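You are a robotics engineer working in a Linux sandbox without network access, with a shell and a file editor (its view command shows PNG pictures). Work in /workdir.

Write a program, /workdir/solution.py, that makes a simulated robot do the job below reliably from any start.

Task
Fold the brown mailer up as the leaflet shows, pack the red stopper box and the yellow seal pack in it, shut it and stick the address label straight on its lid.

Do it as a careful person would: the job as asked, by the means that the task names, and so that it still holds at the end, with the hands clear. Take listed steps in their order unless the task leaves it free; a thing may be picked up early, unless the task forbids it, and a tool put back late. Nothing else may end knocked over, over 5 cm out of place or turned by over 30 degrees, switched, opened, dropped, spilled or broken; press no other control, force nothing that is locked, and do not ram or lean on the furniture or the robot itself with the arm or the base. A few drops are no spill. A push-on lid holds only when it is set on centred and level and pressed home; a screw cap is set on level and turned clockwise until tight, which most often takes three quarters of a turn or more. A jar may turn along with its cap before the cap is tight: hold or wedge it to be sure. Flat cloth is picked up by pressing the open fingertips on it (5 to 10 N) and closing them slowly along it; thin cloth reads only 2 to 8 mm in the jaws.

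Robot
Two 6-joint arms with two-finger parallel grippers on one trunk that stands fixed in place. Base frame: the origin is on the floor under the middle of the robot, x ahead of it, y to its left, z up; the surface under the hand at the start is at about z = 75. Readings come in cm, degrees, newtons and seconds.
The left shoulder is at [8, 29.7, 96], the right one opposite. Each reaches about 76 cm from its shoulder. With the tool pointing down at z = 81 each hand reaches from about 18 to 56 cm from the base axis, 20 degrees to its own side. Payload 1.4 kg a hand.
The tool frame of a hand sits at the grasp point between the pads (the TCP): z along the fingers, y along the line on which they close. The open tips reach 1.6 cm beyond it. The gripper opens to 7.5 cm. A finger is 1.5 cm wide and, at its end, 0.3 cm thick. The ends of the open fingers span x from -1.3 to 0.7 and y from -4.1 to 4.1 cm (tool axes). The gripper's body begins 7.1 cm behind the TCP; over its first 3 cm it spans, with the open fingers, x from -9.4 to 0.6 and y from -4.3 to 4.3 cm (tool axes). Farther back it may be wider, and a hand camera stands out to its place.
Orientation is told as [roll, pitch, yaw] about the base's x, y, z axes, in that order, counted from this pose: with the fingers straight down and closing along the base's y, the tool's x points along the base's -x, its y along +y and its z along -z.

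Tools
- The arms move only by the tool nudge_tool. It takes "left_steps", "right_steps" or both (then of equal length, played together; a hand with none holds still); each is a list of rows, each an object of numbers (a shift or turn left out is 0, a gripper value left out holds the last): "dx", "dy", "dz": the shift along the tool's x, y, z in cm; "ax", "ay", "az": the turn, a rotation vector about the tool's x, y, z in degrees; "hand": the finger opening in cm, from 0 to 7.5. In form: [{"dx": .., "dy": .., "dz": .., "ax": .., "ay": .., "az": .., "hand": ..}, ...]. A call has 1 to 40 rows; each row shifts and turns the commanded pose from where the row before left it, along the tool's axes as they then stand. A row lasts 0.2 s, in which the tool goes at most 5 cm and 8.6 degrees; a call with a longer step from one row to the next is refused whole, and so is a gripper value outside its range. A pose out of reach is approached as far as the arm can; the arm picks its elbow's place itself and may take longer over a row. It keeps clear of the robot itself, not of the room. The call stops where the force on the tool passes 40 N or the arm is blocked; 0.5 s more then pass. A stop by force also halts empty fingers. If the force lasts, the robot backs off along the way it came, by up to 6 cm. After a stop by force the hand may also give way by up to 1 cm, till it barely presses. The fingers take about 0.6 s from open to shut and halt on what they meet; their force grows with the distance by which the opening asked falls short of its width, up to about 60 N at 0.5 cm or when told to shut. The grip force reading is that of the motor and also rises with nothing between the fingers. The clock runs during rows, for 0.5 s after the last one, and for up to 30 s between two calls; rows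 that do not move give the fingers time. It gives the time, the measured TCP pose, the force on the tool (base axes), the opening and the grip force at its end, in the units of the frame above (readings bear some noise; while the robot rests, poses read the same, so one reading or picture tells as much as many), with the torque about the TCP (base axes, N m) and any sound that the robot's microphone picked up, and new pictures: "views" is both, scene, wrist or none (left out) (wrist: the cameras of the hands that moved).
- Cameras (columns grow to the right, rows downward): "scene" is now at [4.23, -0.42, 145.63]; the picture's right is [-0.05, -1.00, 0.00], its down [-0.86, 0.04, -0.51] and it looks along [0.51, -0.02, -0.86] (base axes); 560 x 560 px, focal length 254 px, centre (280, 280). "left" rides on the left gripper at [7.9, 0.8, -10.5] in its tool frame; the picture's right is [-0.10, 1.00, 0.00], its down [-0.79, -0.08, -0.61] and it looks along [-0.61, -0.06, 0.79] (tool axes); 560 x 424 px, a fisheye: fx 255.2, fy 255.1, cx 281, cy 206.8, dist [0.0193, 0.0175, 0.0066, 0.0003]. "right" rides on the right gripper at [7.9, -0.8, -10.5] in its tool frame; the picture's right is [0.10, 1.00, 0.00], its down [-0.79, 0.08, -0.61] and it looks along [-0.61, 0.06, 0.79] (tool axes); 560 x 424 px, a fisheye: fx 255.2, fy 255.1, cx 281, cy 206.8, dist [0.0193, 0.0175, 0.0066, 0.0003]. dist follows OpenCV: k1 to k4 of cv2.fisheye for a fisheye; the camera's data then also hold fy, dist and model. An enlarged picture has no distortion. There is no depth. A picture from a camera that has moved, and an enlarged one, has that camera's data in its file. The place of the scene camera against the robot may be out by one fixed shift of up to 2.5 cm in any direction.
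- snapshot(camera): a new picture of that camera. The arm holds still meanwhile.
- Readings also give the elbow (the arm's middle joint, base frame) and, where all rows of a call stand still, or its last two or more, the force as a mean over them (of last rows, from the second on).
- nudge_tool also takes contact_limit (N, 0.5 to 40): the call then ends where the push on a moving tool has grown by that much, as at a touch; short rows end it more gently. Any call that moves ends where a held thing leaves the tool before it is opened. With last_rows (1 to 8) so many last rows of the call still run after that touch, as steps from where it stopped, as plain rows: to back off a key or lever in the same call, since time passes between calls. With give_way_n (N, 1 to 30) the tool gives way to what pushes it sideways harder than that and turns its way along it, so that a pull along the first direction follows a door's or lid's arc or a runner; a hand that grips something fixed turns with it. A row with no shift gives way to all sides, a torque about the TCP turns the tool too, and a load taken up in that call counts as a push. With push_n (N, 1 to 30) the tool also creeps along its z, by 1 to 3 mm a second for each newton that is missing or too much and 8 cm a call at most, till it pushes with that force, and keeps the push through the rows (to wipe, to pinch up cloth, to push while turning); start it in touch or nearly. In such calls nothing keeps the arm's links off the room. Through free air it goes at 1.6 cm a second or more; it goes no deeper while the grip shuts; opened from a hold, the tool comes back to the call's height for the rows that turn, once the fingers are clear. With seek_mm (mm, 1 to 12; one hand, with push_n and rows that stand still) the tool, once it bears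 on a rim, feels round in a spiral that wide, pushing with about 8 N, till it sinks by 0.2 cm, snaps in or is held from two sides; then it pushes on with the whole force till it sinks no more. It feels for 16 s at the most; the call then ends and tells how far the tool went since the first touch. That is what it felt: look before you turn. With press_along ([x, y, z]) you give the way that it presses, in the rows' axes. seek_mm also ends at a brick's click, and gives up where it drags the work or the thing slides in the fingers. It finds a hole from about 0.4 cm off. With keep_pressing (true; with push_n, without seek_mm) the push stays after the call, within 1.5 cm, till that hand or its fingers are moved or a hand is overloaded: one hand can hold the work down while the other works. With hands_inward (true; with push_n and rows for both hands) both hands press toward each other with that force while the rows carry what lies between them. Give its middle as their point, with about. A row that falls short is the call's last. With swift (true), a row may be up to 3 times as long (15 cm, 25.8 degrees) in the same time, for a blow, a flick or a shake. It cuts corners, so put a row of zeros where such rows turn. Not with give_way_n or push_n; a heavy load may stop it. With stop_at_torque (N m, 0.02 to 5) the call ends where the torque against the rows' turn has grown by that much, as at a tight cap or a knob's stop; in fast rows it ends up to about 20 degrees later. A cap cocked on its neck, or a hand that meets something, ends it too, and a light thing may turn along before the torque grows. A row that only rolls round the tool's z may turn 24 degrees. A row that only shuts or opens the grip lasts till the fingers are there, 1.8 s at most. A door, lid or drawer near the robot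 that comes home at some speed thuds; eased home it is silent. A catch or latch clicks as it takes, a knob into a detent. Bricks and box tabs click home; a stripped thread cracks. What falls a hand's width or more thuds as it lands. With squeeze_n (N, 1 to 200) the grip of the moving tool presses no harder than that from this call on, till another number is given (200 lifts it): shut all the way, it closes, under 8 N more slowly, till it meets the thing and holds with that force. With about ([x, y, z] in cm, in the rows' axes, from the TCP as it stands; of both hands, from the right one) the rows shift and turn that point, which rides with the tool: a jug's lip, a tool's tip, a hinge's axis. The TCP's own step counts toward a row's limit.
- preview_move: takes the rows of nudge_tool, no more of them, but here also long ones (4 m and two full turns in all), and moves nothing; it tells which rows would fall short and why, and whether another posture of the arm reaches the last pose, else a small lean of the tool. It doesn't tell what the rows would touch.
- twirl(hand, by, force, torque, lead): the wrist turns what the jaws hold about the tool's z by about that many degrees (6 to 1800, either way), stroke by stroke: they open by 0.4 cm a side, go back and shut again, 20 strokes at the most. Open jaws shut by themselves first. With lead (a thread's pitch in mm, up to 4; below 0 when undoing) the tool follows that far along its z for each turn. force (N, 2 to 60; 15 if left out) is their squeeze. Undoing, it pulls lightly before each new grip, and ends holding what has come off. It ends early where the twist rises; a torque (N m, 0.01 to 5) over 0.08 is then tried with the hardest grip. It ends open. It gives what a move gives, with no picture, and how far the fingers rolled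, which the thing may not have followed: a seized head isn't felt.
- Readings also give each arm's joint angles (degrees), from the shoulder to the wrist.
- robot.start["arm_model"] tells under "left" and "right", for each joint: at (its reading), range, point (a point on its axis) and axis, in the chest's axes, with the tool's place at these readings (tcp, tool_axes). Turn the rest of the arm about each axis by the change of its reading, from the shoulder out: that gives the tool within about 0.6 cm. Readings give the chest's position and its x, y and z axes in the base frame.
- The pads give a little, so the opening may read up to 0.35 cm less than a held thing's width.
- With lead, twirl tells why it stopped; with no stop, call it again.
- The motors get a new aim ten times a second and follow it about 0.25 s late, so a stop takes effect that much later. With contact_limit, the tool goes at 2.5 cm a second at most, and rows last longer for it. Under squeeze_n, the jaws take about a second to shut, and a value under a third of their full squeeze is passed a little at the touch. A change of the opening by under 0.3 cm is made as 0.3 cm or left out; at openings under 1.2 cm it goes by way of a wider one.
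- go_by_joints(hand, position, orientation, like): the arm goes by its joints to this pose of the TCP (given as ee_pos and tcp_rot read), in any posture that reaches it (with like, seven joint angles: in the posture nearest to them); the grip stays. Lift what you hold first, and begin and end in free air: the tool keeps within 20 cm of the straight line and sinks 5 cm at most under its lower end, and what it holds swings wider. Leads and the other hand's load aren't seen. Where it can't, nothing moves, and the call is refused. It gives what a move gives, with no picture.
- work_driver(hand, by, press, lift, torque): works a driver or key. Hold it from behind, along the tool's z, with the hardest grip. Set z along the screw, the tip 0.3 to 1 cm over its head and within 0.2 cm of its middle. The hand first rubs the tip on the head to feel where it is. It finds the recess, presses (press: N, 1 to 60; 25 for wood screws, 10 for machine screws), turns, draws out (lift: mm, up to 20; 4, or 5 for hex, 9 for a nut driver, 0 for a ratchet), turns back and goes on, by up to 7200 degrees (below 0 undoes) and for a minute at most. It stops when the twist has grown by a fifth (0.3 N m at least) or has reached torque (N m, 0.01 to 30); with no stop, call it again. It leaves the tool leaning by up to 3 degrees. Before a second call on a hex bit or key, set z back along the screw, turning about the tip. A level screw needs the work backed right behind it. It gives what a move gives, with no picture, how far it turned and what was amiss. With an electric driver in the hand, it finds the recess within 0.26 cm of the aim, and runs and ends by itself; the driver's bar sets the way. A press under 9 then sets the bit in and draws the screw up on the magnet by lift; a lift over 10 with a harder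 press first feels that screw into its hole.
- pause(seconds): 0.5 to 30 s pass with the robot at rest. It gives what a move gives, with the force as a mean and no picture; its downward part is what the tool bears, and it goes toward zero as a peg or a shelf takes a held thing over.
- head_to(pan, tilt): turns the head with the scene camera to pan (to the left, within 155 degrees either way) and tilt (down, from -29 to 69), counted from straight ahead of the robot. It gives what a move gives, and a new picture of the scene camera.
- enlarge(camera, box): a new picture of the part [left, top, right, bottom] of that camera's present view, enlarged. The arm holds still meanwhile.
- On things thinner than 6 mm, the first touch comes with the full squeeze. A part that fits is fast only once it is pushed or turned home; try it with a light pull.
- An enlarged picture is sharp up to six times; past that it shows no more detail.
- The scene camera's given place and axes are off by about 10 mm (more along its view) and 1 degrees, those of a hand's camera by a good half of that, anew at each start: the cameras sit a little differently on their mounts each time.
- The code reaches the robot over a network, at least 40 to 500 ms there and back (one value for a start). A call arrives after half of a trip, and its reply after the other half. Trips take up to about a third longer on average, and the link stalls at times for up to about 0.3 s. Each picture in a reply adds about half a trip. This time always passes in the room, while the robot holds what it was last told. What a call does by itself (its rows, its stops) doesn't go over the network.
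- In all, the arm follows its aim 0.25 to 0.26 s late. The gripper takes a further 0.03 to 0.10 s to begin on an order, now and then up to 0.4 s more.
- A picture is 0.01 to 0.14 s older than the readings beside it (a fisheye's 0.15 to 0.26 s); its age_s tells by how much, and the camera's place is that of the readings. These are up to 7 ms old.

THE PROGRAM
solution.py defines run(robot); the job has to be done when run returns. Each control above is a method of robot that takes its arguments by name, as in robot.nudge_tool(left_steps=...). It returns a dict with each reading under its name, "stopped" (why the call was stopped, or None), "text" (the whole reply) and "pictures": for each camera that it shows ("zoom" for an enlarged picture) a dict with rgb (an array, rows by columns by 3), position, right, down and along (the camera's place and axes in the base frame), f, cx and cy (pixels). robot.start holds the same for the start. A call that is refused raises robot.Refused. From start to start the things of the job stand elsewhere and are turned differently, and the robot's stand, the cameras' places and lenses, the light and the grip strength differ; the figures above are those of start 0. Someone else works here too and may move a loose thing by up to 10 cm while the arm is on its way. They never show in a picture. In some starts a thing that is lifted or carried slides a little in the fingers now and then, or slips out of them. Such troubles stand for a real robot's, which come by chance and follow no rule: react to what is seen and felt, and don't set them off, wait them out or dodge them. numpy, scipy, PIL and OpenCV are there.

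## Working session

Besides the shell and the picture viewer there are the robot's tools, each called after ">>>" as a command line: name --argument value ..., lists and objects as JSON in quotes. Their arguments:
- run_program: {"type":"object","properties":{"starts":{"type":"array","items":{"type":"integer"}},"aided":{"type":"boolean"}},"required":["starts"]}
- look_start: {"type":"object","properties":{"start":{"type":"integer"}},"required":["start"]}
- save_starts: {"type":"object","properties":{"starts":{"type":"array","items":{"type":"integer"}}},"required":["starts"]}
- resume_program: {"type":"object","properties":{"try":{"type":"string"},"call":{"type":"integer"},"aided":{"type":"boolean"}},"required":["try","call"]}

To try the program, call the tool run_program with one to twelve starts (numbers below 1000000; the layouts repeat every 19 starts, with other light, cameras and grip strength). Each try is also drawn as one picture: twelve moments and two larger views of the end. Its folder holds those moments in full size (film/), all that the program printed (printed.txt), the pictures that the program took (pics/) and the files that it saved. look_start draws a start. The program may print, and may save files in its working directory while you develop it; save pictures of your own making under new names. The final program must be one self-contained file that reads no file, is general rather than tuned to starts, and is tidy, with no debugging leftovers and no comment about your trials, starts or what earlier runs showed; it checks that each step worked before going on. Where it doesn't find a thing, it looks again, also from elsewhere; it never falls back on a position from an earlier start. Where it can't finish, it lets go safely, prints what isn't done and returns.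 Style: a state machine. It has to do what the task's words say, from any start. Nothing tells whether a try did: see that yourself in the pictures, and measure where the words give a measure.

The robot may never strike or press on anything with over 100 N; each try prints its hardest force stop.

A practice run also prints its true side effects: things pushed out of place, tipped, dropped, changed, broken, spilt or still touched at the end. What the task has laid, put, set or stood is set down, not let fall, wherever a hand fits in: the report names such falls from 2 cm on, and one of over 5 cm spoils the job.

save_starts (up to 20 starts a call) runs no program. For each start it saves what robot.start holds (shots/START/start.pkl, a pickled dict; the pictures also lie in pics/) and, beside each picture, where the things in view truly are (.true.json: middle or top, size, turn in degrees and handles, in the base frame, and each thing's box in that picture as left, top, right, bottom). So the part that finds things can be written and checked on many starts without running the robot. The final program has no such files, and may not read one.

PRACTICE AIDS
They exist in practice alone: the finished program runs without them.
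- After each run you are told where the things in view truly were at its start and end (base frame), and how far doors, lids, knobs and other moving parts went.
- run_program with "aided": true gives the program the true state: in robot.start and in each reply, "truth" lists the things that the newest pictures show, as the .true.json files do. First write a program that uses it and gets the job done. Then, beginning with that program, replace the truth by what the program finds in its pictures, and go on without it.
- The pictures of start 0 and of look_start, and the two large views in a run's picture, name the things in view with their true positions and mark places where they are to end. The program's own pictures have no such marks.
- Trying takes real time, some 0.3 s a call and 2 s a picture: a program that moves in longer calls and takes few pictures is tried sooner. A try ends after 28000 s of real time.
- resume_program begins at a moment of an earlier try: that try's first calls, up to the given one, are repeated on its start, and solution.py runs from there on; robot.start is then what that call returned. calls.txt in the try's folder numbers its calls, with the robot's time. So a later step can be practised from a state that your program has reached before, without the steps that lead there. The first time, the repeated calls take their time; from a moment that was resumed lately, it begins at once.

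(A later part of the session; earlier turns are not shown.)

```bash
cd /workdir/dev; cat sim.py; cat t4.py t.sh flt.sh mk.py x2.py
```

```text
"""Own rough replica of robot + blank, same call interface as the real robot."""
import mujoco, numpy as np, cv2
from core import *
from guard import body_room,arm_room
T=.25
def prism(name,pts,z0=-T/2,z1=T/2):
    v=[(a/100,b/100,z/100) for a,b in pts for z in (z0,z1)]
    return '<mesh name="%s" vertex="%s"/>'%(name,' '.join('%g %g %g'%p for p in v))
def rect(u0,u1,v0,v1): return [(u0,v0),(u1,v0),(u1,v1),(u0,v1)]
def panels():
    P={}  # name: parent, hinge point(u,v), axis, outline, hinge length
    P['front wall']=('',(-6.15,0),(0,1,0),rect(-13.15,-6.3,-9.5,9.5),19)
    P['back wall']=('',(6.15,0),(0,-1,0),rect(6.3,13.23,-9.5,9.5),19)
    P['lid']=('back wall',(13.23,0),(0,-1,0),rect(13.3,25.24,-8.7,8.7),17.4)
    P['tuck flap']=('lid',(25.24,0),(0,-1,0),[(25.3,-8.25),(29.6,-8.25),(31.1,-7.6),(31.8,-6.05),(31.8,6.05),(31.1,7.6),(29.6,8.25),(25.3,8.25)],16.5)
    for h,s in SIDE.items():
        m=lambda L:[(a,s*b) for a,b in L]
        ear=[(6.45,9.55),(6.45,14.75),(6.8,15.1),(11.4,15.1),(12.8,12.65),(13,9.55)]
        P[h+' front ear']=('front wall',(-9,s*9.48),(s,0,0),m([(-a,b) for a,b in ear]),6.5)
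        P[h+' back ear']=('back wall',(9,s*9.48),(s,0,0),m(ear),6.5)
        P[h+' outer wall']=('',(0,s*9.83),(s,0,0),m(rect(-6.27,6.27,9.9,16.92)),12.3)
        P[h+' wall top']=(h+' outer wall',(0,s*16.92),(s,0,0),m(rect(-5.85,5.85,17.05,17.47)),11.7)
        P[h+' inner wall']=(h+' wall top',(0,s*17.6),(s,0,0),m([(-5.85,17.7),(5.85,17.7),(5.55,24.5),(-5.55,24.5)]),11.7)
        P[h+' lid wing']=('lid',(19,s*8.7),(s,0,0),m([(13.5,8.75),(14.1,10.7),(15.3,12.2),(16.9,13.7),(18.6,14.85),(22.4,14.85),(24.55,8.75)]),11)
    return P
P=panels()
def f3(v,k=100): return ' '.join('%g'%(x/k) for x in v)
class Sim:
    class Refused(Exception): pass
    def __init__(s,c=(36,0),yaw=0,mu=.75,mut=.75,kk=.065,back=14,items=(),extra='',seed=0,err=0,hi=172,load=0):
        s.back=back;s.set=np.zeros(len(P));s.snap=.22;rng=np.random.default_rng(seed);A=[];names=[]
        def body(n):
            par,hp,ax,out,L=P[n];pp=P[par][1] if par else (0,0);id=n.replace(' ','_')
            A.append(prism(id,[(a-hp[0],b-hp[1]) for a,b in out]))
            top=100 if 'wall top' in n else 114 if 'inner' in n else hi
            return '<body name="%s" pos="%s"><joint name="%s" axis="%s" stiffness="%g" damping="%g" armature="2e-5" range="-90 %g"/><geom class="card" type="mesh" mesh="%s"/>%s</body>'%(id,f3((hp[0]-pp[0],hp[1]-pp[1],0)),id,f3(ax,1),kk*L,kk*L*.02,top,id,''.join(body(k) for k in P if P[k][0]==n)+('<site name="%stab" pos="%s"/>'%(n.split()[0],f3((0,SIDE[n.split()[0]]*7.05,0)))+''.join('<geom class="card" type="box" pos="%s" size="%s"/>'%(f3((k*3.25,SIDE[n.split()[0]]*6.68,0)),f3((1.15,.5,T/2))) for k in (1,-1)) if 'inner' in n else ''))
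        blank='<body name="blank" pos="%s" euler="0 0 %g"><freejoint/>%s%s</body>'%(f3((c[0],c[1],75.125)),yaw,''.join('<geom class="card" type="box" pos="%s" size="%s"/>'%(f3((u,v,0)),f3((a,b,T/2))) for u,v,a,b in [(0,0,6.15,8.85)]+[(u,k*v,a,b) for k in (1,-1) for u,v,a,b in ((0,9.55,6.15,.2),(0,9.1,1.95,.25),(5.325,9.1,.825,.25),(-5.325,9.1,.825,.25))]),''.join(body(k) for k in P if P[k][0]=='')+''.join('<site name="%sslot" pos="%s"/>'%(h,f3((0,sg*9.15,.04))) for h,sg in SIDE.items()))
        arms='';act='';eq=''.join('<connect site1="%stab" site2="%sslot" active="false" solref=".01 1"/>'%(h,h) for h in SIDE)
        sec=[(1.6,-.5,.5,.15),(1.5,-.68,.6,.26),(-1.2,-3.4,.6,.75),(-5.9,-8.1,.6,2.8),(-7.1,-9.3,.6,2.8)]
        for sg in (1,-1):
            for nm,idx in (('a',(0,1,2)),('b',(2,3,4))):
                v=[(x,sg*y,sec[i][0]) for i in idx for x in sec[i][1:3] for y in ((.04,.04+sec[i][3]) if i==0 else (0,sec[i][3]))]
                A.append('<mesh name="f%s%d" vertex="%s"/>'%(nm,sg+1,' '.join(f3(p) for p in v)))
        for h,sg in SIDE.items():
            steps=((6,30*sg,96),(2,0,0),(0,0,26.4),(-6,0,24.5),(0,0,7.4),(0,0,0));hs=(-sg*EZ,EY,EY,EY,-sg*EX,EY)
            ct='contype="%d" conaffinity="%d"'%((2,5) if sg>0 else (4,3))
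            G=['','<geom type="capsule" fromto="0 0 0.05 0 0 .264" size=".035" %s rgba=".9 .9 .9 1" mass="1"/>'%ct,'<geom type="capsule" fromto="-.06 0 0.02 -.06 0 .245" size=".033" %s rgba=".9 .9 .9 1" mass="1"/>'%ct,'<geom type="capsule" fromto="0 0 0 0 0 .074" size=".038" %s rgba=".3 .3 .3 1" mass=".4"/>'%ct,'','']
            x=''
            for i in range(6):
                x+='<body name="%s%d" pos="%s" gravcomp="1"><inertial pos="0 0 %g" mass="%g" diaginertia=".002 .002 .002"/><joint name="%s%d" axis="%s" armature="%g" damping="%g" frictionloss="%g"/>%s'%(h,i,f3(steps[i]),(0,.13,.12,.04,0,0)[i],(.3,1.2,1,.4,.3,.1)[i],h,i,f3(hs[i],1),.03 if i<3 else .003,6 if i<3 else .7,.45 if i<3 else .06,G[i])
                act+='<position joint="%s%d" kp="%g"/>'%(h,i,STIFFNESS[i])
            R=axes(-sg*EY,EX)@from_rotvec(rng.normal(0,1,3)*2*err);q=Rotation.from_matrix(R).as_quat(scalar_first=True)
            col='rgba="%s 1"'%('.35 .35 .55' if sg>0 else '.35 .5 .35')
            x+='<body name="%s" pos="%s" quat="%s" gravcomp="1">'%(h,f3(vec(4.4,-16.63*sg,0)+rng.normal(0,1,3)*.15*err),f3(q,1))
            x+='<geom name="%s body" type="box" pos="%s" size="%s" mass=".3" %s %s/>'%(h,f3((-4.4,0,-8.4)),f3((5,4.3,1.3)),ct,col)
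            x+='<geom name="%s motor" type="capsule" fromto="%s %s" size=".03" mass=".3" %s %s/>'%(h,f3((-4.4,0,-11)),f3((-4.4,0,-17)),ct,col)
            x+='<geom name="%s stalk" type="capsule" fromto="%s %s" size=".007" mass=".01" %s %s/>'%(h,f3((0,0,-11)),f3((8.5,.8*sg,-11.5)),ct,col)
            x+='<geom name="%s cam" type="box" pos="%s" euler="0 -37 0" size="%s" mass=".03" %s %s/>'%(h,f3((8.7,.8*sg,-11.5)),f3((1.8,1.8,1.5)),ct,col)
            for k in (1,-1):
                x+='<body gravcomp="1"><joint name="%sf%d" type="slide" axis="0 %d 0" range="0 .0375" damping="300" armature="1"/>'%(h,k+1,k)+''.join('<geom name="%s finger%s%d" type="mesh" mesh="f%s%d" mass=".03" friction="%g .01 .0001" condim="4" priority="1" %s %s/>'%(h,n,k+1,n,k+1,mu,ct,col) for n in 'ab')+'</body>'
            arms+=x+'</body>'*7
            act+='<position joint="%sf2" kp="48000" forcerange="-120 120"/>'%h
            eq+='<joint joint1="%sf0" joint2="%sf2" solref=".004 1"/>'%(h,h)
        xml='''<mujoco><option timestep="0.001" cone="elliptic" impratio="40" integrator="implicitfast"/><default><geom solref=".004 1" solimp=".98 .995 .001" friction="%g"/><default class="card"><geom density="%g" rgba=".8 .6 .35 1"/></default></default><asset>%s</asset><worldbody><geom name="table" type="plane" pos="0 0 .75" size="1 1 .1" rgba=".6 .6 .62 1"/>%s%s%s</worldbody><equality>%s</equality><actuator>%s</actuator></mujoco>'''%(mut,160,''.join(A),blank,arms,extra,eq,act)
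        s.m=m=mujoco.MjModel.from_xml_string(xml);s.d=d=mujoco.MjData(m)
        m.body_mass[m.body('blank').id]+=load
        s.adr=np.array([m.joint(n.replace(' ','_')).qposadr[0] for n in P])
        s.jid=np.array([m.joint(n.replace(' ','_')).id for n in P]);s.k0=m.jnt_stiffness[s.jid].copy()
        s.j={h:np.array([m.joint('%s%d'%(h,i)).qposadr[0] for i in range(6)]) for h in SIDE}
        s.a={'left':0,'right':7};s.cmd={};s.open={};s.frames=[];s.film=0;s.touch={};s.view=dict(az=200,el=35,size=50)
        for h,sg in SIDE.items(): s.put(h,vec(28,25*sg,97),DOWN,7.5)
        s.start=s.reply()
    def put(s,h,p,R,o):
        q=np.radians(joints_for(h,p,R)[0]);d=s.d;d.qpos[s.j[h]]=q;d.ctrl[s.a[h]:s.a[h]+7]=np.r_[q,o/200]
        for k in (0,2): d.qpos[s.m.joint('%sf%d'%(h,k)).qposadr[0]]=o/200
        s.cmd[h]=(p,R);s.open[h]=o;mujoco.mj_forward(s.m,d)
    def fold(s,**k):
        for n,a in k.items():
            for i,name in enumerate(P):
                if name.endswith(n.replace('_',' ')): s.d.qpos[s.adr[i]]=np.radians(a[0] if type(a)==tuple else a);r=a[1] if type(a)==tuple else a;s.m.qpos_spring[s.adr[i]]=np.radians(r);s.set[i]=np.radians(r/.58+14)
        mujoco.mj_forward(s.m,s.d);s.start=s.reply()
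    def run(s,t,to=None):
        m,d=s.m,s.d;n=max(1,int(round(t/.02)));c0=d.ctrl.copy();y=np.radians(s.back)
        for i in range(n):
            if to is not None:
                d.ctrl[:]=c0+(to-c0)*(i+1)/n
            for _ in range(4):
                mujoco.mj_step(m,d,5)
                q=d.qpos[s.adr];r0=m.qpos_spring[s.adr];s.set=np.maximum(s.set,q);sb=y+.42*np.maximum(0,s.set-y)
                m.qpos_spring[s.adr]=np.clip(r0,q-sb,q+sb);m.jnt_stiffness[s.jid]=s.k0*y/sb
            for k,(h,sg) in enumerate(SIDE.items()):
                if not d.eq_active[k] and np.linalg.norm(d.site(h+'tab').xpos-d.site(h+'slot').xpos)<s.snap/100: d.eq_active[k]=1;s.touch['CLICK',h]=1
            if i%5==0:
                f=np.zeros(6)
                for k in range(d.ncon):
                    c=d.contact[k];a,b=[m.geom(g).name or m.body(m.geom_bodyid[g]).name for g in c.geom]
                    if any(m.geom_contype[g]>1 for g in c.geom):
                        mujoco.mj_contactForce(m,d,k,f);key=tuple(sorted(x[:-1] if 'finger' in x else x for x in (a,b)));s.touch[key]=max(s.touch.get(key,0),f[0])
    def reply(s):
        d=s.d;r={'time':round(d.time,1),'stopped':None,'text':'','pictures':{}}
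        for h in SIDE:
            q=np.degrees(d.qpos[s.j[h]]);pts,dirs,p,R=chain(h,q)
            J=np.c_[np.cross(dirs,(p-pts)/100),dirs];w=np.linalg.lstsq(J,STIFFNESS*(np.radians(q)-d.ctrl[s.a[h]:s.a[h]+6]),rcond=None)[0]
            r.update({h+'_ee_pos':list(np.round(p,2)),h+'_tcp_rot':list(to_rpy(R)),h+'_ft_force':np.round(w[:3],1).tolist(),h+'_moment':np.round(w[3:],2).tolist(),h+'_opening':round(200*d.joint(h+'f2').qpos[0],2),h+'_grasp_force':0})
        b=d.body('blank');R=b.xmat.reshape(3,3)
        r['truth']=[dict(name='brown mailer',centre=np.round(b.xpos*100,1).tolist(),yaw=round(np.degrees(np.arctan2(R[1,0],R[0,0]))-90),tilt=round(np.degrees(np.arccos(min(1,R[2,2])))))]+[dict(name='brown mailer '+n,now=np.degrees(d.qpos[a])) for n,a in zip(P,s.adr)]
        return r
    def nudge_tool(s,left_steps=None,right_steps=None,squeeze_n=None,**k):
        rows={h:r for h,r in (('left',left_steps),('right',right_steps)) if r};short={}
        if squeeze_n:
            for h in rows: s.m.actuator_forcerange[s.a[h]+6]=np.array([-2,2])*min(60,squeeze_n)
        for i in range(len(next(iter(rows.values())))):
            to=s.d.ctrl.copy();t=.2
            for h,rr in rows.items():
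                w=rr[i];p,R=s.cmd[h];dp=vec(*[w.get(k,0) for k in ('dx','dy','dz')]);dr=vec(*[w.get(k,0) for k in ('ax','ay','az')])
                if np.linalg.norm(dp)>5 or np.linalg.norm(dr)>8.6: raise s.Refused('long row')
                p=p+R@dp;R=R@from_rotvec(dr);q,room=joints_for(h,p,R)
                if room<-2: short[h+' hand out of reach']=(np.round(p,1).tolist(),np.round(q).tolist());continue
                s.cmd[h]=(p,R);to[s.a[h]:s.a[h]+6]=np.radians(q)
                if 'hand' in w:
                    o=w['hand']
                    if o!=s.open[h] and not dp.any() and not dr.any(): t=.8
                    s.open[h]=o;s.d.ctrl[s.a[h]+6]=to[s.a[h]+6]=o/200 if o>0 else -.002
            if i%2==0 or i==len(rr)-1:
                for h in rows:
                    d,k=body_room(h,*s.cmd[h])
                    if d<0: key=('!GUARD '+h,'-'.join(k));s.touch[key]=max(s.touch.get(key,0),-d*10+.3)
                d,k=arm_room(s.cmd['left'],s.cmd['right'],s.open['left'],s.open['right'])
                if d<2: key=('!ARMS','-'.join(k));s.touch[key]=max(s.touch.get(key,0),(2-d)*10+.3)
            s.run(t,to)
            if s.film and i%s.film==0: s.shot()
            if short: break
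        s.run(.5);r=s.reply();r.update(short);return r
    def pause(s,seconds): s.run(seconds);return s.reply()
    def head_to(s,**k):
        r=s.reply();r['pictures']['scene']=dict(position=vec(4,0,146),right=-EY,down=vec(-.86,0,-.51),along=vec(.51,0,-.86),f=250,cx=280,cy=280);return r
    def enlarge(s,**k): s.shot();return s.reply()
    def draw(s,az=200,el=35,size=50,at=None,n=330):
        m,d=s.m,s.d;c=(d.body('blank').xpos*100+EZ*6) if at is None else np.array(at,float)
        a,e=np.radians([az,el]);w=-vec(np.cos(a)*np.cos(e),np.sin(a)*np.cos(e),np.sin(e));r=unit(np.cross(w,EZ));dn=np.cross(w,r)
        D=150;g=(np.arange(n)/n-.5)*size/D;V=w+g[None,:,None]*r+g[:,None,None]*dn;V=V.reshape(-1,3);V/=np.linalg.norm(V,axis=1)[:,None]
        gid=np.zeros(n*n,np.int32);dist=np.zeros(n*n);N=np.zeros(n*n*3)
        mujoco.mj_multiRay(m,d,(c-w*D)/100,V.ravel(),None,1,-1,gid,dist,N,n*n,10)
        sh=.55+.45*np.abs(N.reshape(-1,3)@unit(vec(-.3,.45,.85)));im=(m.geom_rgba[gid,:3]*sh[:,None]*255).reshape(n,n,3);G=gid.reshape(n,n)
        im[(G!=np.roll(G,1,0))|(G!=np.roll(G,1,1))]*=.55
        return np.ascontiguousarray(im.astype(np.uint8))
    def shot(s,label='',**k):
        im=s.draw(**{**s.view,**k});cv2.putText(im,'%.1f %s'%(s.d.time,label),(3,12),0,.42,(255,255,0));s.frames.append(im)
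    def sheet(s,cols=4,sl=slice(None),out='/tmp/a.png'):
        F=s.frames[sl];F=F+[np.zeros_like(F[0])]*(-len(F)%cols)
        cv2.imwrite(out,np.vstack([np.hstack(F[i:i+cols]) for i in range(0,len(F),cols)])[:,:,::-1])
    def state(s):
        import copy
        return dict(qpos=s.d.qpos.copy(),ctrl=s.d.ctrl.copy(),eq=s.d.eq_active.copy(),spring=s.m.qpos_spring.copy(),set=s.set.copy(),cmd=dict(s.cmd),open=dict(s.open),fr=s.m.actuator_forcerange.copy(),t=s.d.time)
    def restore(s,a):
        s.d.qpos[:]=a['qpos'];s.d.qvel[:]=0;s.d.ctrl[:]=a['ctrl'];s.d.eq_active[:]=a['eq'];s.m.qpos_spring[:]=a['spring'];s.set=a['set'].copy();s.cmd=dict(a['cmd']);s.open=dict(a['open']);s.m.actuator_forcerange[:]=a['fr'];s.d.time=a['t']
        mujoco.mj_forward(s.m,s.d);s.start=s.reply()
    def touched(s):
        t=', '.join('%s|%s %.0f'%(a,b,f) for (a,b),f in s.touch.items() if f>.2);s.touch={};return t
# t4.py FILE first last [k=v ...]: run stages in the replica, from the saved state of the stage before
import sys,os
from sim import *
exec(open('exp0.py').read());exec(open(sys.argv[1]).read())
O=dict(c=(36,0),yaw=0,tag='a',v=0,cols=4,film=0,az=200,el=35,size=50,sl=slice(None));K={}
for a in sys.argv[4:]:
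    k,v=a.split('=');v=v if k=='tag' else eval(v)
    (O if k in O else P_ if k in P_ else K)[k]=v
S=Sim(c=O['c'],yaw=O['yaw'],**K);S.view=dict(az=O['az'],el=O['el'],size=O['size']);S.film=O['film']
first,last=int(sys.argv[2]),int(sys.argv[3])
if O['tag'][0]=='p' and first==7:
    S.fold(front_wall=(89,85),back_wall=(89,86),ear=(90,88),outer_wall=(90,44),wall_top=(90,50),inner_wall=(90,54));S.d.eq_active[:2]=1
    for h,k in SIDE.items(): S.put(h,vec(O['c'][0]-4,O['c'][1]+20*k,90),turn(EY,-30)@DOWN,3)
    S.pause(1);S.start=S.reply()
elif first: S.restore(pickle.load(open('/tmp/st_%s%d.pkl'%(O['tag'],first-1),'rb')))
Rig.note=lambda s,*a:print(*a,'#',S.touched()) if (a[0] in('   T','   route') or O['v']) else None
g=Rig(S);g.cmd=dict(S.cmd);g.head(0,65);g.box=frame(g);g.truth()
try:
    for n in range(first,last+1):
        print('== stage',n,'t %.0f'%S.d.time);stage(g,n);pickle.dump(S.state(),open('/tmp/st_%s%d.pkl'%(O['tag'],n),'wb'))
finally:
    if S.frames: S.sheet(O['cols'],O['sl'])
#!/bin/bash
python t4.py "$@" 2>&1 | sed 's/left[ _]/L/g; s/right[ _]/R/g; s/front[ _]/f/g; s/back[ _]/b/g; s/[ _]wall//g; s/finger/F/g; s/, /,/g; s/  */ /g' | cut -c1-${W:-200}
sed -E 's/ [LR](fear|bear|outer|wall top|inner) (8[5-9]|9[0-5]);?//g; s/ [fb]wall (8[5-9]|9[0-5]);?//g'
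# mk.py FILES -- RUN:CALL:FUNC ... : build solution.py that dispatches on the resumed moment
import sys,glob,pickle
from core import *
a=sys.argv[1:];k=a.index('--');src=''.join(open(f).read()+'\n' for f in ['core.py','exp0.py']+a[:k]);T={}
for x in a[k+1:]:
    run,call,fn=x.split(':');L=pickle.load(open(glob.glob('/workdir/runs/%s*/log.pkl'%run)[0],'rb'));L=[None]*getattr(L[0][1],'get')('skip',0)+L
    n,_,r,cmd=L[int(call)-1];T[[x[2]['time'] for x in L[:int(call)] if x and 'time' in x[2]][-1]]=({h:(c[0].tolist(),c[1].tolist()) for h,c in cmd.items()},fn,int(call))
src+='''
RESUME=%r
def run(robot):
    robot.start=robot.pause(seconds=.5);t=robot.start['time']-.6;cmd,fn,call=RESUME[min(RESUME,key=lambda k:abs(k-t))]
    g=Rig(robot);g.cmd={h:(np.array(c[0]),np.array(c[1])) for h,c in cmd.items()};call+=1;g.skip=call;g.head(0,62);g.log[0][1]['skip']=call
    g.box=(vec(38,0,75),np.eye(3));see(g)
    try: globals()[fn](g)
    finally: g.save()
'''%T
open('../solution.py','w').write(src)
def peek(g,h,what):
    g.zoom(fr(g,h).p(0,6,3),26)
    g.note('   T',len(g.log)+g.skip,what,[(n,angle(g,h+' '+n)) for n in ('outer wall','wall top','inner wall','back ear')],angle(g,'back wall'),'o',g.now[h+'_opening'])
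def palm(g,h,o,F,U=2,b=40,z=.9):
    f=fr(g,h);p,R,_=f.way((U,9.5,z),(0,0,b),0);return pushing(h,p,R,-F*EZ,p+R@vec(.6,0,-7.1))+(o,)
def seat(g,h):
    go(g,h,[g.pose(h)+(None,)]);go(g,h,[g.cmd[h]+(2.2,)],squeeze_n=200);peek(g,h,'free')
    go(g,h,[palm(g,h,2.2,0,z=2)],speed=1,spin=3);peek(g,h,'above')
    for F in (4,10,18):
        go(g,h,[palm(g,h,2.2,F)],speed=.5);peek(g,h,'palm %d'%F)
    go(g,h,[palm(g,h,0,18)],squeeze_n=5);peek(g,h,'shut 5')
    go(g,h,[palm(g,h,2.2,18)],squeeze_n=200);peek(g,h,'open')
    go(g,h,[palm(g,h,2.2,0,z=2)],speed=.5);peek(g,h,'off')
    if angle(g,h+' wall top')<82:
        f=fr(g,h);go(g,h,[f.way((0,9.5,9.5),(0,0,32),2.2),f.way((-1,8.3,9.5),(0,55,20),0)],speed=1.5)
        for F in (0,8,16):
            p,R,_=f.way((-1,8.0,6.6),(0,55,20),0);go(g,h,[pushing(h,p,R,-F*EZ,f.p(-1,9.2,7.5))+(0,)],speed=.5);peek(g,h,'face %d'%F)
        go(g,h,[f.way((-1,8.3,9.5),(0,55,20),0),f.way((0,9.5,9.5),(0,0,32),3)],speed=1.5);peek(g,h,'off')
def xc(g):
    seat(g,'left');unpinch(g,'right',3,8);f=fr(g,'left')
    go(g,'left',[f.way((0,9.5,3),(0,0,32),3)],speed=1);go(g,'left',[g.cmd['left']+(0,)],squeeze_n=20)
    p,R=g.cmd['left'];go(g,'left',[(p+vec(2,9,0),R,0)],speed=1);see(g)
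    f=fr(g,'right');go(g,'right',[f.way((-2,16,11),(0,10,30),0)]);side(g,'right');h='right';f=fr(g,h)
    go(g,h,[f.way((0,10,z),(0,0,32),o,1,(0,-2,-3)) for z,o in ((3,4.8),(1.3,4.6))],speed=.8);peek(g,h,'deep')
    for o in (2.5,1.8,1.4,1.0):
        go(g,h,[f.way((0,10,1.3),(0,0,32),o,1)],speed=.5,squeeze_n=200);peek(g,h,'close')
    seat(g,h)
    unpinch(g,'right',4,9);unpinch(g,'left',4,9);away(g,'left');away(g,'right');see(g,26)
```

```bash
cd /workdir/dev; cat f1.py | sed -n 125,170p; cat dry.py; cat lay.py lg.sh mont.py rd.py; ls /workdir /workdir/*/ | head -100
```

```text
    def roll(a,o=0,F=None):
        T=turn(f.d(1,0,0),-a*f.s);c=f.p(0,9.83,0);p,R,_=f.way((U,9.5,Z+.2),(0,0,b),0,F=F);return c+T@(p-c),T@R,o
    for i in range(3):
        if g.now[h+'_opening']<1.05: break
        go(g,h,[roll(P_['rock']),roll(-3),roll(0)],speed=.5,spin=2);look()
    go(g,h,[roll(0,0,(0,0,-8))],speed=.3,squeeze_n=4);look()
def thing(g,n): return [t for t in g.now['truth'] if t['name']==n][0]
def label_test(g,az,p):
    h='right';away(g,'left');go(g,h,g.jpath(h,vec(20,-50,97),DOWN,4.5));g.head(-35,55);t=thing(g,'address label');L=vec(*t['centre']);d=turn(EZ,t['yaw']+90)@EX
    def look(at,size=22):
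        g.zoom(at,size);g.note('   label',[(x['centre'],x['yaw'],x['tilt'],x['size']) for x in g.now['truth'] if 'label' in x['name']])
    look(L);z=turn(EZ,az)@d;lat=np.cross(EZ,z);R=turn(lat,p)@axes(z,lat);off=1.2*az/30;tip=L-d*2.95-np.cross(EZ,d)*off
    go(g,h,g.jpath(h,*at(tip-z*3+EZ*7,R,4.5))+[at(tip-z*3,R,4.5)]);go(g,h,[at(tip,R,4.5)],speed=1,views='wrist');look(L)
    go(g,h,[at(tip,R,0)],squeeze_n=15,views='wrist');look(L)
    go(g,h,[at(tip+EZ*2-d,R,0)],speed=.5);look(L);go(g,h,[at(tip+EZ*8-d*2,R,0)],speed=1,views='wrist');look(L+EZ*5)
    inhand=R.T@turn(lat,p)@np.c_[d,np.cross(EZ,d),EZ];g.head(0,62);o,M=g.box;o=o+M@vec(18,0,0);g.box=o,M
    def way(q,far,lift,op=0):
        B=M@turn(EY,q);return at(o+M@vec(4.25-far,-1.75-off,.25+lift),B@inhand.T,op)
    go(g,h,g.jpath(h,*way(35,5.9,12))+[way(35,5.9,6)],views='wrist');look(o+EZ*4,26)
    go(g,h,[way(35,5.9,4.1)],speed=.5);look(o,26);go(g,h,[way(35,6.7,2.5),way(35,7.1,1)],speed=.5,views='wrist');look(o,26)
    press(g,'left',2,.5,(70,35,5),F=6);look(o,26)
    go(g,h,[way(35,7.1,1.3,1.3)]);look(o,26);go(g,h,[way(35,10,1.3,1.3)],speed=.5);look(o,26);go(g,h,[way(35,11,8,1.3)],views='wrist');look(o,26)
    rise(g,'left',12);away(g,h);away(g,'left');look(o,26)
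P_=dict(sx=40,bx=37,bF=4,drag=1.5,Z=1.3,sq=60,rock=8,cx=43,tipup=12,HB=8,HU=2.5,fo=7.5,earback=4,b0=-2,pin=8,sb=32,U=-.5,N=4,ew=0,ez=0,aim=88,wallback=45,V=3,Y=90,out=20,HV=3,HY=25,HO=20,E=35,r=5.3,dV=0,O2=14)
def stage(g,n):
    if n==0: away(g,'left');back_ear(g,'left');back_ear(g,'right');see(g)
    if n==1: away(g,'right');haul(g,'left',(P_['cx'],1))
    if n==2: front_wall(g,'right');rise(g,'left',12);away(g,'left');see(g)
    if n==3:
        away(g,'right');haul(g,'left',(P_['bx'],0));unpinch(g,'left',3,9);away(g,'left')
        pinch_front(g,'right');front_ear(g,'left');unpinch(g,'right');front_ear(g,'right');unear(g,'left');away(g,'left')
        unear(g,'right');away(g,'right');see(g)
    if n==4: back_wall(g,'right')
    if n==5: side(g,'left')
    if n==6: clinch(g,'left')
    if n==7: go(g,'left',[g.cmd['left']+(0,)],squeeze_n=30);unpinch(g,'right',3,8);side(g,'right')
    if n==8: clinch(g,'right');unpinch(g,'right',4,8);unpinch(g,'left',4,8);see(g)
def run(robot):
    V=FP[robot.start['pictures']['scene']['f']]
    g=Rig(robot);g.head(0,62);g.box=frame(g)
    try:
        if V==2: P_.update(Z=.7,sq=200,U=0)
        for n in ((0,1,2,3,4,5,6,7,8),(0,4,5,6,7,8),(0,4,5,6,7,8))[V]: g.note('== stage',n);stage(g,n);g.save()
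    finally: g.save()
import sys
from core import *
from guard import body_room,arm_room
class Dry:
    class Refused(Exception): pass
    def __init__(s,c,yaw,cmd=None):
        s.c,s.yaw=c,yaw;s.cmd=cmd or {h:(vec(30,27*k,93),DOWN) for h,k in SIDE.items()};s.open={h:0 for h in SIDE};s.n=0;s.reset();s.start=s.reply()
    def reset(s): s.worst={'reach':(99,''),'body':(99,''),'arms':(99,'')}
    def low(s,k,d,w):
        if d<s.worst[k][0]: s.worst[k]=(d,'%s@%d'%(w,s.n))
    def reply(s):
        r={'time':0,'stopped':None,'pictures':{'scene':dict(position=vec(4,0,146),right=-EY,down=vec(-.86,0,-.51),along=vec(.51,0,-.86),f=250,cx=280,cy=280)}}
        for h in SIDE: r.update({h+'_ee_pos':s.cmd[h][0],h+'_tcp_rot':to_rpy(s.cmd[h][1]),h+'_ft_force':[0,0,0],h+'_opening':s.open[h]})
        r['truth']=[dict(name='brown mailer',centre=[*s.c,75.1],yaw=s.yaw-90,tilt=0)];return r
    def nudge_tool(s,left_steps=None,right_steps=None,**k):
        rows={h:r for h,r in (('left',left_steps),('right',right_steps)) if r};s.n+=1;N=len(next(iter(rows.values())))
        for i in range(N):
            for h,rr in rows.items():
                w=rr[i];p,R=s.cmd[h];s.cmd[h]=(p+R@vec(*[w.get(k,0) for k in ('dx','dy','dz')]),R@from_rotvec(vec(*[w.get(k,0) for k in ('ax','ay','az')])));s.open[h]=w.get('hand',s.open[h])
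            if i%3==0 or i==N-1:
                for h in rows:
                    q,room=joints_for(h,*s.cmd[h]);m=np.minimum(q-JOINT_LOW,JOINT_HIGH-q);s.low('reach',room,h[0]+(' q%d'%m.argmin() if m.min()==room else ' len'))
                    d,k=body_room(h,*s.cmd[h]);s.low('body',d,h[0]+' '+'-'.join(k))
                d,k=arm_room(s.cmd['left'],s.cmd['right'],s.open['left'],s.open['right']);s.low('arms',d-2,'-'.join(k))
        return s.reply()
    def pause(s,**k):
        if hasattr(s,'g'): o,M=s.g.box;s.c=o[:2];s.yaw=np.degrees(np.arctan2(M[1,0],M[0,0]))
        return s.reply()
    head_to=enlarge=pause
    def report(s):
        t='  '.join('%s %5.1f %-16s'%(k,*v) for k,v in s.worst.items());s.reset();s.n=0;return t
if __name__=='__main__':
    import itertools
    exec(open('exp0.py').read());exec(open(sys.argv[1]).read());Rig.note=lambda s,*a:None
    K={a.split('=')[0]:eval(a.split('=')[1]) for a in sys.argv[4:]};K={k:v if type(v)==list else [v] for k,v in K.items()}
    for combo in itertools.product(*K.values()):
        O=dict(c=(40,3),yaw=0);O.update(zip(K,combo));P_.update(O);S=Dry(O['c'],O['yaw']);g=Rig(S);g.head(0,65);g.box=frame(g);S.g=g
        for n in range(int(sys.argv[2]),int(sys.argv[3])+1):
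            stage(g,n);print(*combo,'| st',n,S.report())
import json,glob,numpy as np
def layouts():
    out={}
    for s in range(19):
        T={}
        for f in glob.glob('/workdir/shots/%d/pics/*.true.json'%s):
            t=json.load(open(f));t=t if type(t)==list else t.get('things',t)
            for x in t: T[x['name']]=x
        out[s]=T
    return out
#!/bin/bash
# lg.sh RUNPREFIX [from-pattern]
f=$(ls -d /workdir/runs/$1* | head -1)/log.txt
sed -n "/${2:-.}/,\$p" $f | sed 's/left /L/g; s/right /R/g; s/front /f/g; s/back /b/g; s/ wall//g; s/  */ /g; s/\[ /[/g; s/, / /g; s/ room.*//'
import sys,glob
from PIL import Image,ImageDraw
def mont(files,out='/tmp/a.png',cols=3,size=560):
    rows=(len(files)+cols-1)//cols
    ims=[Image.open(f).convert('RGB') for f in files]
    ims=[i.resize((size,int(size*i.height/i.width)),Image.LANCZOS) for i in ims]
    hh=max(i.height for i in ims)
    W=Image.new('RGB',(cols*size,rows*hh))
    for i,(f,im) in enumerate(zip(files,ims)):
        ImageDraw.Draw(im).text((3,3),f.split('/')[-1][:-4],fill=(255,255,0))
        W.paste(im,(i%cols*size,i//cols*hh))
    W.save(out)
if __name__=='__main__':
    run=sorted(glob.glob('/workdir/runs/%s*'%sys.argv[1]))[0]
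    f=sorted(glob.glob(run+'/pics/*%s.png'%sys.argv[2]))
    print(len(f))
    f=eval('f[%s]'%sys.argv[3]) if ',' not in sys.argv[3] else [f[i] for i in eval(sys.argv[3])]
    mont(f,cols=int(sys.argv[4]) if len(sys.argv)>4 else 3,size=int(sys.argv[5]) if len(sys.argv)>5 else 560)
# rd.py RUN calls... : tips of both fingers in the blank's frame
import sys,glob,pickle
from core import *
L=pickle.load(open(glob.glob('/workdir/runs/%s*/log.pkl'%sys.argv[1])[0],'rb'))
L=[(0,0,{})]*L[0][1].get('skip',0)+L
np.set_printoptions(precision=2,suppress=True)
def box(i):
    for j in range(i,-1,-1):
        for t in L[j][2].get('truth',[]):
            if t['name']=='brown mailer': return vec(*t['centre'][:2],75),turn(EZ,t['yaw']+90)
for a in sys.argv[2:]:
    i=int(a[1:])-1;h={'l':'left','r':'right'}[a[0]];r=L[i][2];o,M=box(i)
    p=np.array(r[h+'_ee_pos']);R=from_rpy(r[h+'_tcp_rot']);w=r[h+'_opening']/2
    print(a,'tips',*[M.T@(p+R@vec(0,k*w,1.6)-o) for k in (-1,1)],'z',M.T@R[:,2],'y',M.T@R[:,1],'F',r[h+'_ft_force'],r[h+'_grasp_force'],[v for k,v in r.items() if 'sound' in k or 'hear' in k])
/workdir:
dev
geo.py
kin.py
pics
runs
shots
solution.py
start0

/workdir/dev/:
blank.png
core.py
dry.py
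e1.py
e2.py
e3.py
e4.py
exp0.py
f1.py
f2.py
fitg.py
fitg2.py
fitk.py
flt.sh
fp.py
geom.py
guard.py
lay.py
lg.sh
mk.py
mont.py
rd.py
rect.py
sh.sh
sim.py
t.sh
t3.py
t4.py
t_kin.py
top.py
x1.py
x2.py

/workdir/pics/:

/workdir/runs/:
002_start16
003_start16
004_start16
005_start16
006_start16
008_start16
008_start35
008_start54
008_start73
009_start16
009_start35
009_start54
010_start16
010_start35
011_start16
011_start35
013_start14
013_start33
013_start52
015_start28
015_start47
015_start66
015_start9
016_start28
016_start9
017_start9
018_start28
018_start47
018_start9
019_start28
019_start9
020_start28
020_start9
021_start104
021_start28
021_start47
021_start66
021_start85
021_start9
022_start9
023_start28
024_start28
024_start47
024_start9
025_start28
026_start28

/workdir/shots/:
0
1
10
104
```

```bash
cd /workdir/dev; time (W=400 ./t.sh f2.py 7 9 tag=p c='(43,7)' yaw=0 load=.1 az=90 el=10 size=32 cols=6 | ./flt.sh)
```

```text
 T 1 M [43.0,7.0,75.1] -90 0; # 
== stage 7 t 1
 T 5 M [43.3,7.0,75.1] -90 0; Llid wing 19; Rlid wing 20 # RFa|Rlid_wing 41,LFa|Llid_wing 47
 T 7 M [43.2,6.9,75.1] -90 0; lid 2; tuck flap -4; Llid wing 94; Rlid wing 95 # LFa|Llid_wing 37,RFa|Rlid_wing 28,LFb|tuck_flap 2,RFb|tuck_flap 1
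 T 9 M [43.5,7.0,75.1] -90 0; lid 49; tuck flap -6; Llid wing 94; Rlid wing 95 # LFb|tuck_flap 2,RFb|tuck_flap 2,LFa|Llid_wing 40,RFa|Rlid_wing 41
 T 12 M [43.4,7.0,75.1] -90 0; lid 46; Llid wing 87; Rlid wing 87 # LFb|tuck_flap 2,LFa|Llid_wing 18,RFa|Rlid_wing 41,RFb|tuck_flap 0
 T 14 M [43.4,7.0,75.1] -90 0; lid 45; Llid wing 87; Rlid wing 87 # !GUARD left|link-upper 17
== stage 8 t 28
 route 3 0 0.6 # !GUARD left|link-upper 6
 T 18 M [43.4,7.0,75.1] -90 0; lid 43; Llid wing 87; Rlid wing 87 # 
 T 20 M [43.4,7.0,75.1] -90 0; lid 50; tuck flap 59; Llid wing 87; Rlid wing 87 # RFa|tuck_flap 6
 T 22 M [43.4,7.0,75.1] -90 0; lid 50; tuck flap 78; Llid wing 87; Rlid wing 87 # RFa|tuck_flap 3
 T 24 M [43.4,7.0,75.1] -90 0; lid 50; tuck flap 37; Llid wing 87; Rlid wing 87 # RFa|tuck_flap 2
== stage 9 t 46
 route 3 0 0.2 # 
 T 27 M [43.4,7.0,75.1] -90 0; lid 49; tuck flap 79; Llid wing 87; Rlid wing 87 # RFa|tuck_flap 7
 T 29 M [43.9,7.0,75.1] -90 0; lid 50; tuck flap 97; Llid wing 87; Rlid wing 87 # RFa|tuck_flap 13,lid|RFa 12
 T 31 M [43.9,7.0,75.1] -90 0; lid 55; tuck flap 96; Llid wing 88; Rlid wing 88 # lid|RFa 12,RFa|tuck_flap 9
 T 33 M [43.9,7.0,75.1] -90 0; lid 61; tuck flap 95; Llid wing 88; Rlid wing 88 # lid|RFa 13,RFa|tuck_flap 13
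 T 35 M [43.9,7.0,75.1] -90 0; lid 66; tuck flap 94; Llid wing 88; Rlid wing 88 # lid|RFa 13,RFa|tuck_flap 16
 T 37 M [44.0,7.0,75.1] -90 0; lid 65; tuck flap 49; Llid wing 88; Rlid wing 88 # lid|RFa 11,RFa|tuck_flap 13
 T 40 M [44.0,7.0,75.1] -90 0; lid 85; tuck flap 47; Llid wing 88; Rlid wing 88 # lid|RFa 7
 T 42 M [44.0,7.0,75.1] -90 0; lid 86; tuck flap 39; Llid wing 88; Rlid wing 88 # lid|RFa 10
 T 44 M [44.0,7.0,75.1] -90 0; lid 86; tuck flap 48; Llid wing 88; Rlid wing 88 # lid|RFa 10
 T 47 M [44.0,7.0,75.1] -90 0; lid 85; tuck flap 49; Llid wing 88; Rlid wing 88 # 
real	0m42.430s
user	0m39.609s
sys	0m0.312s
```

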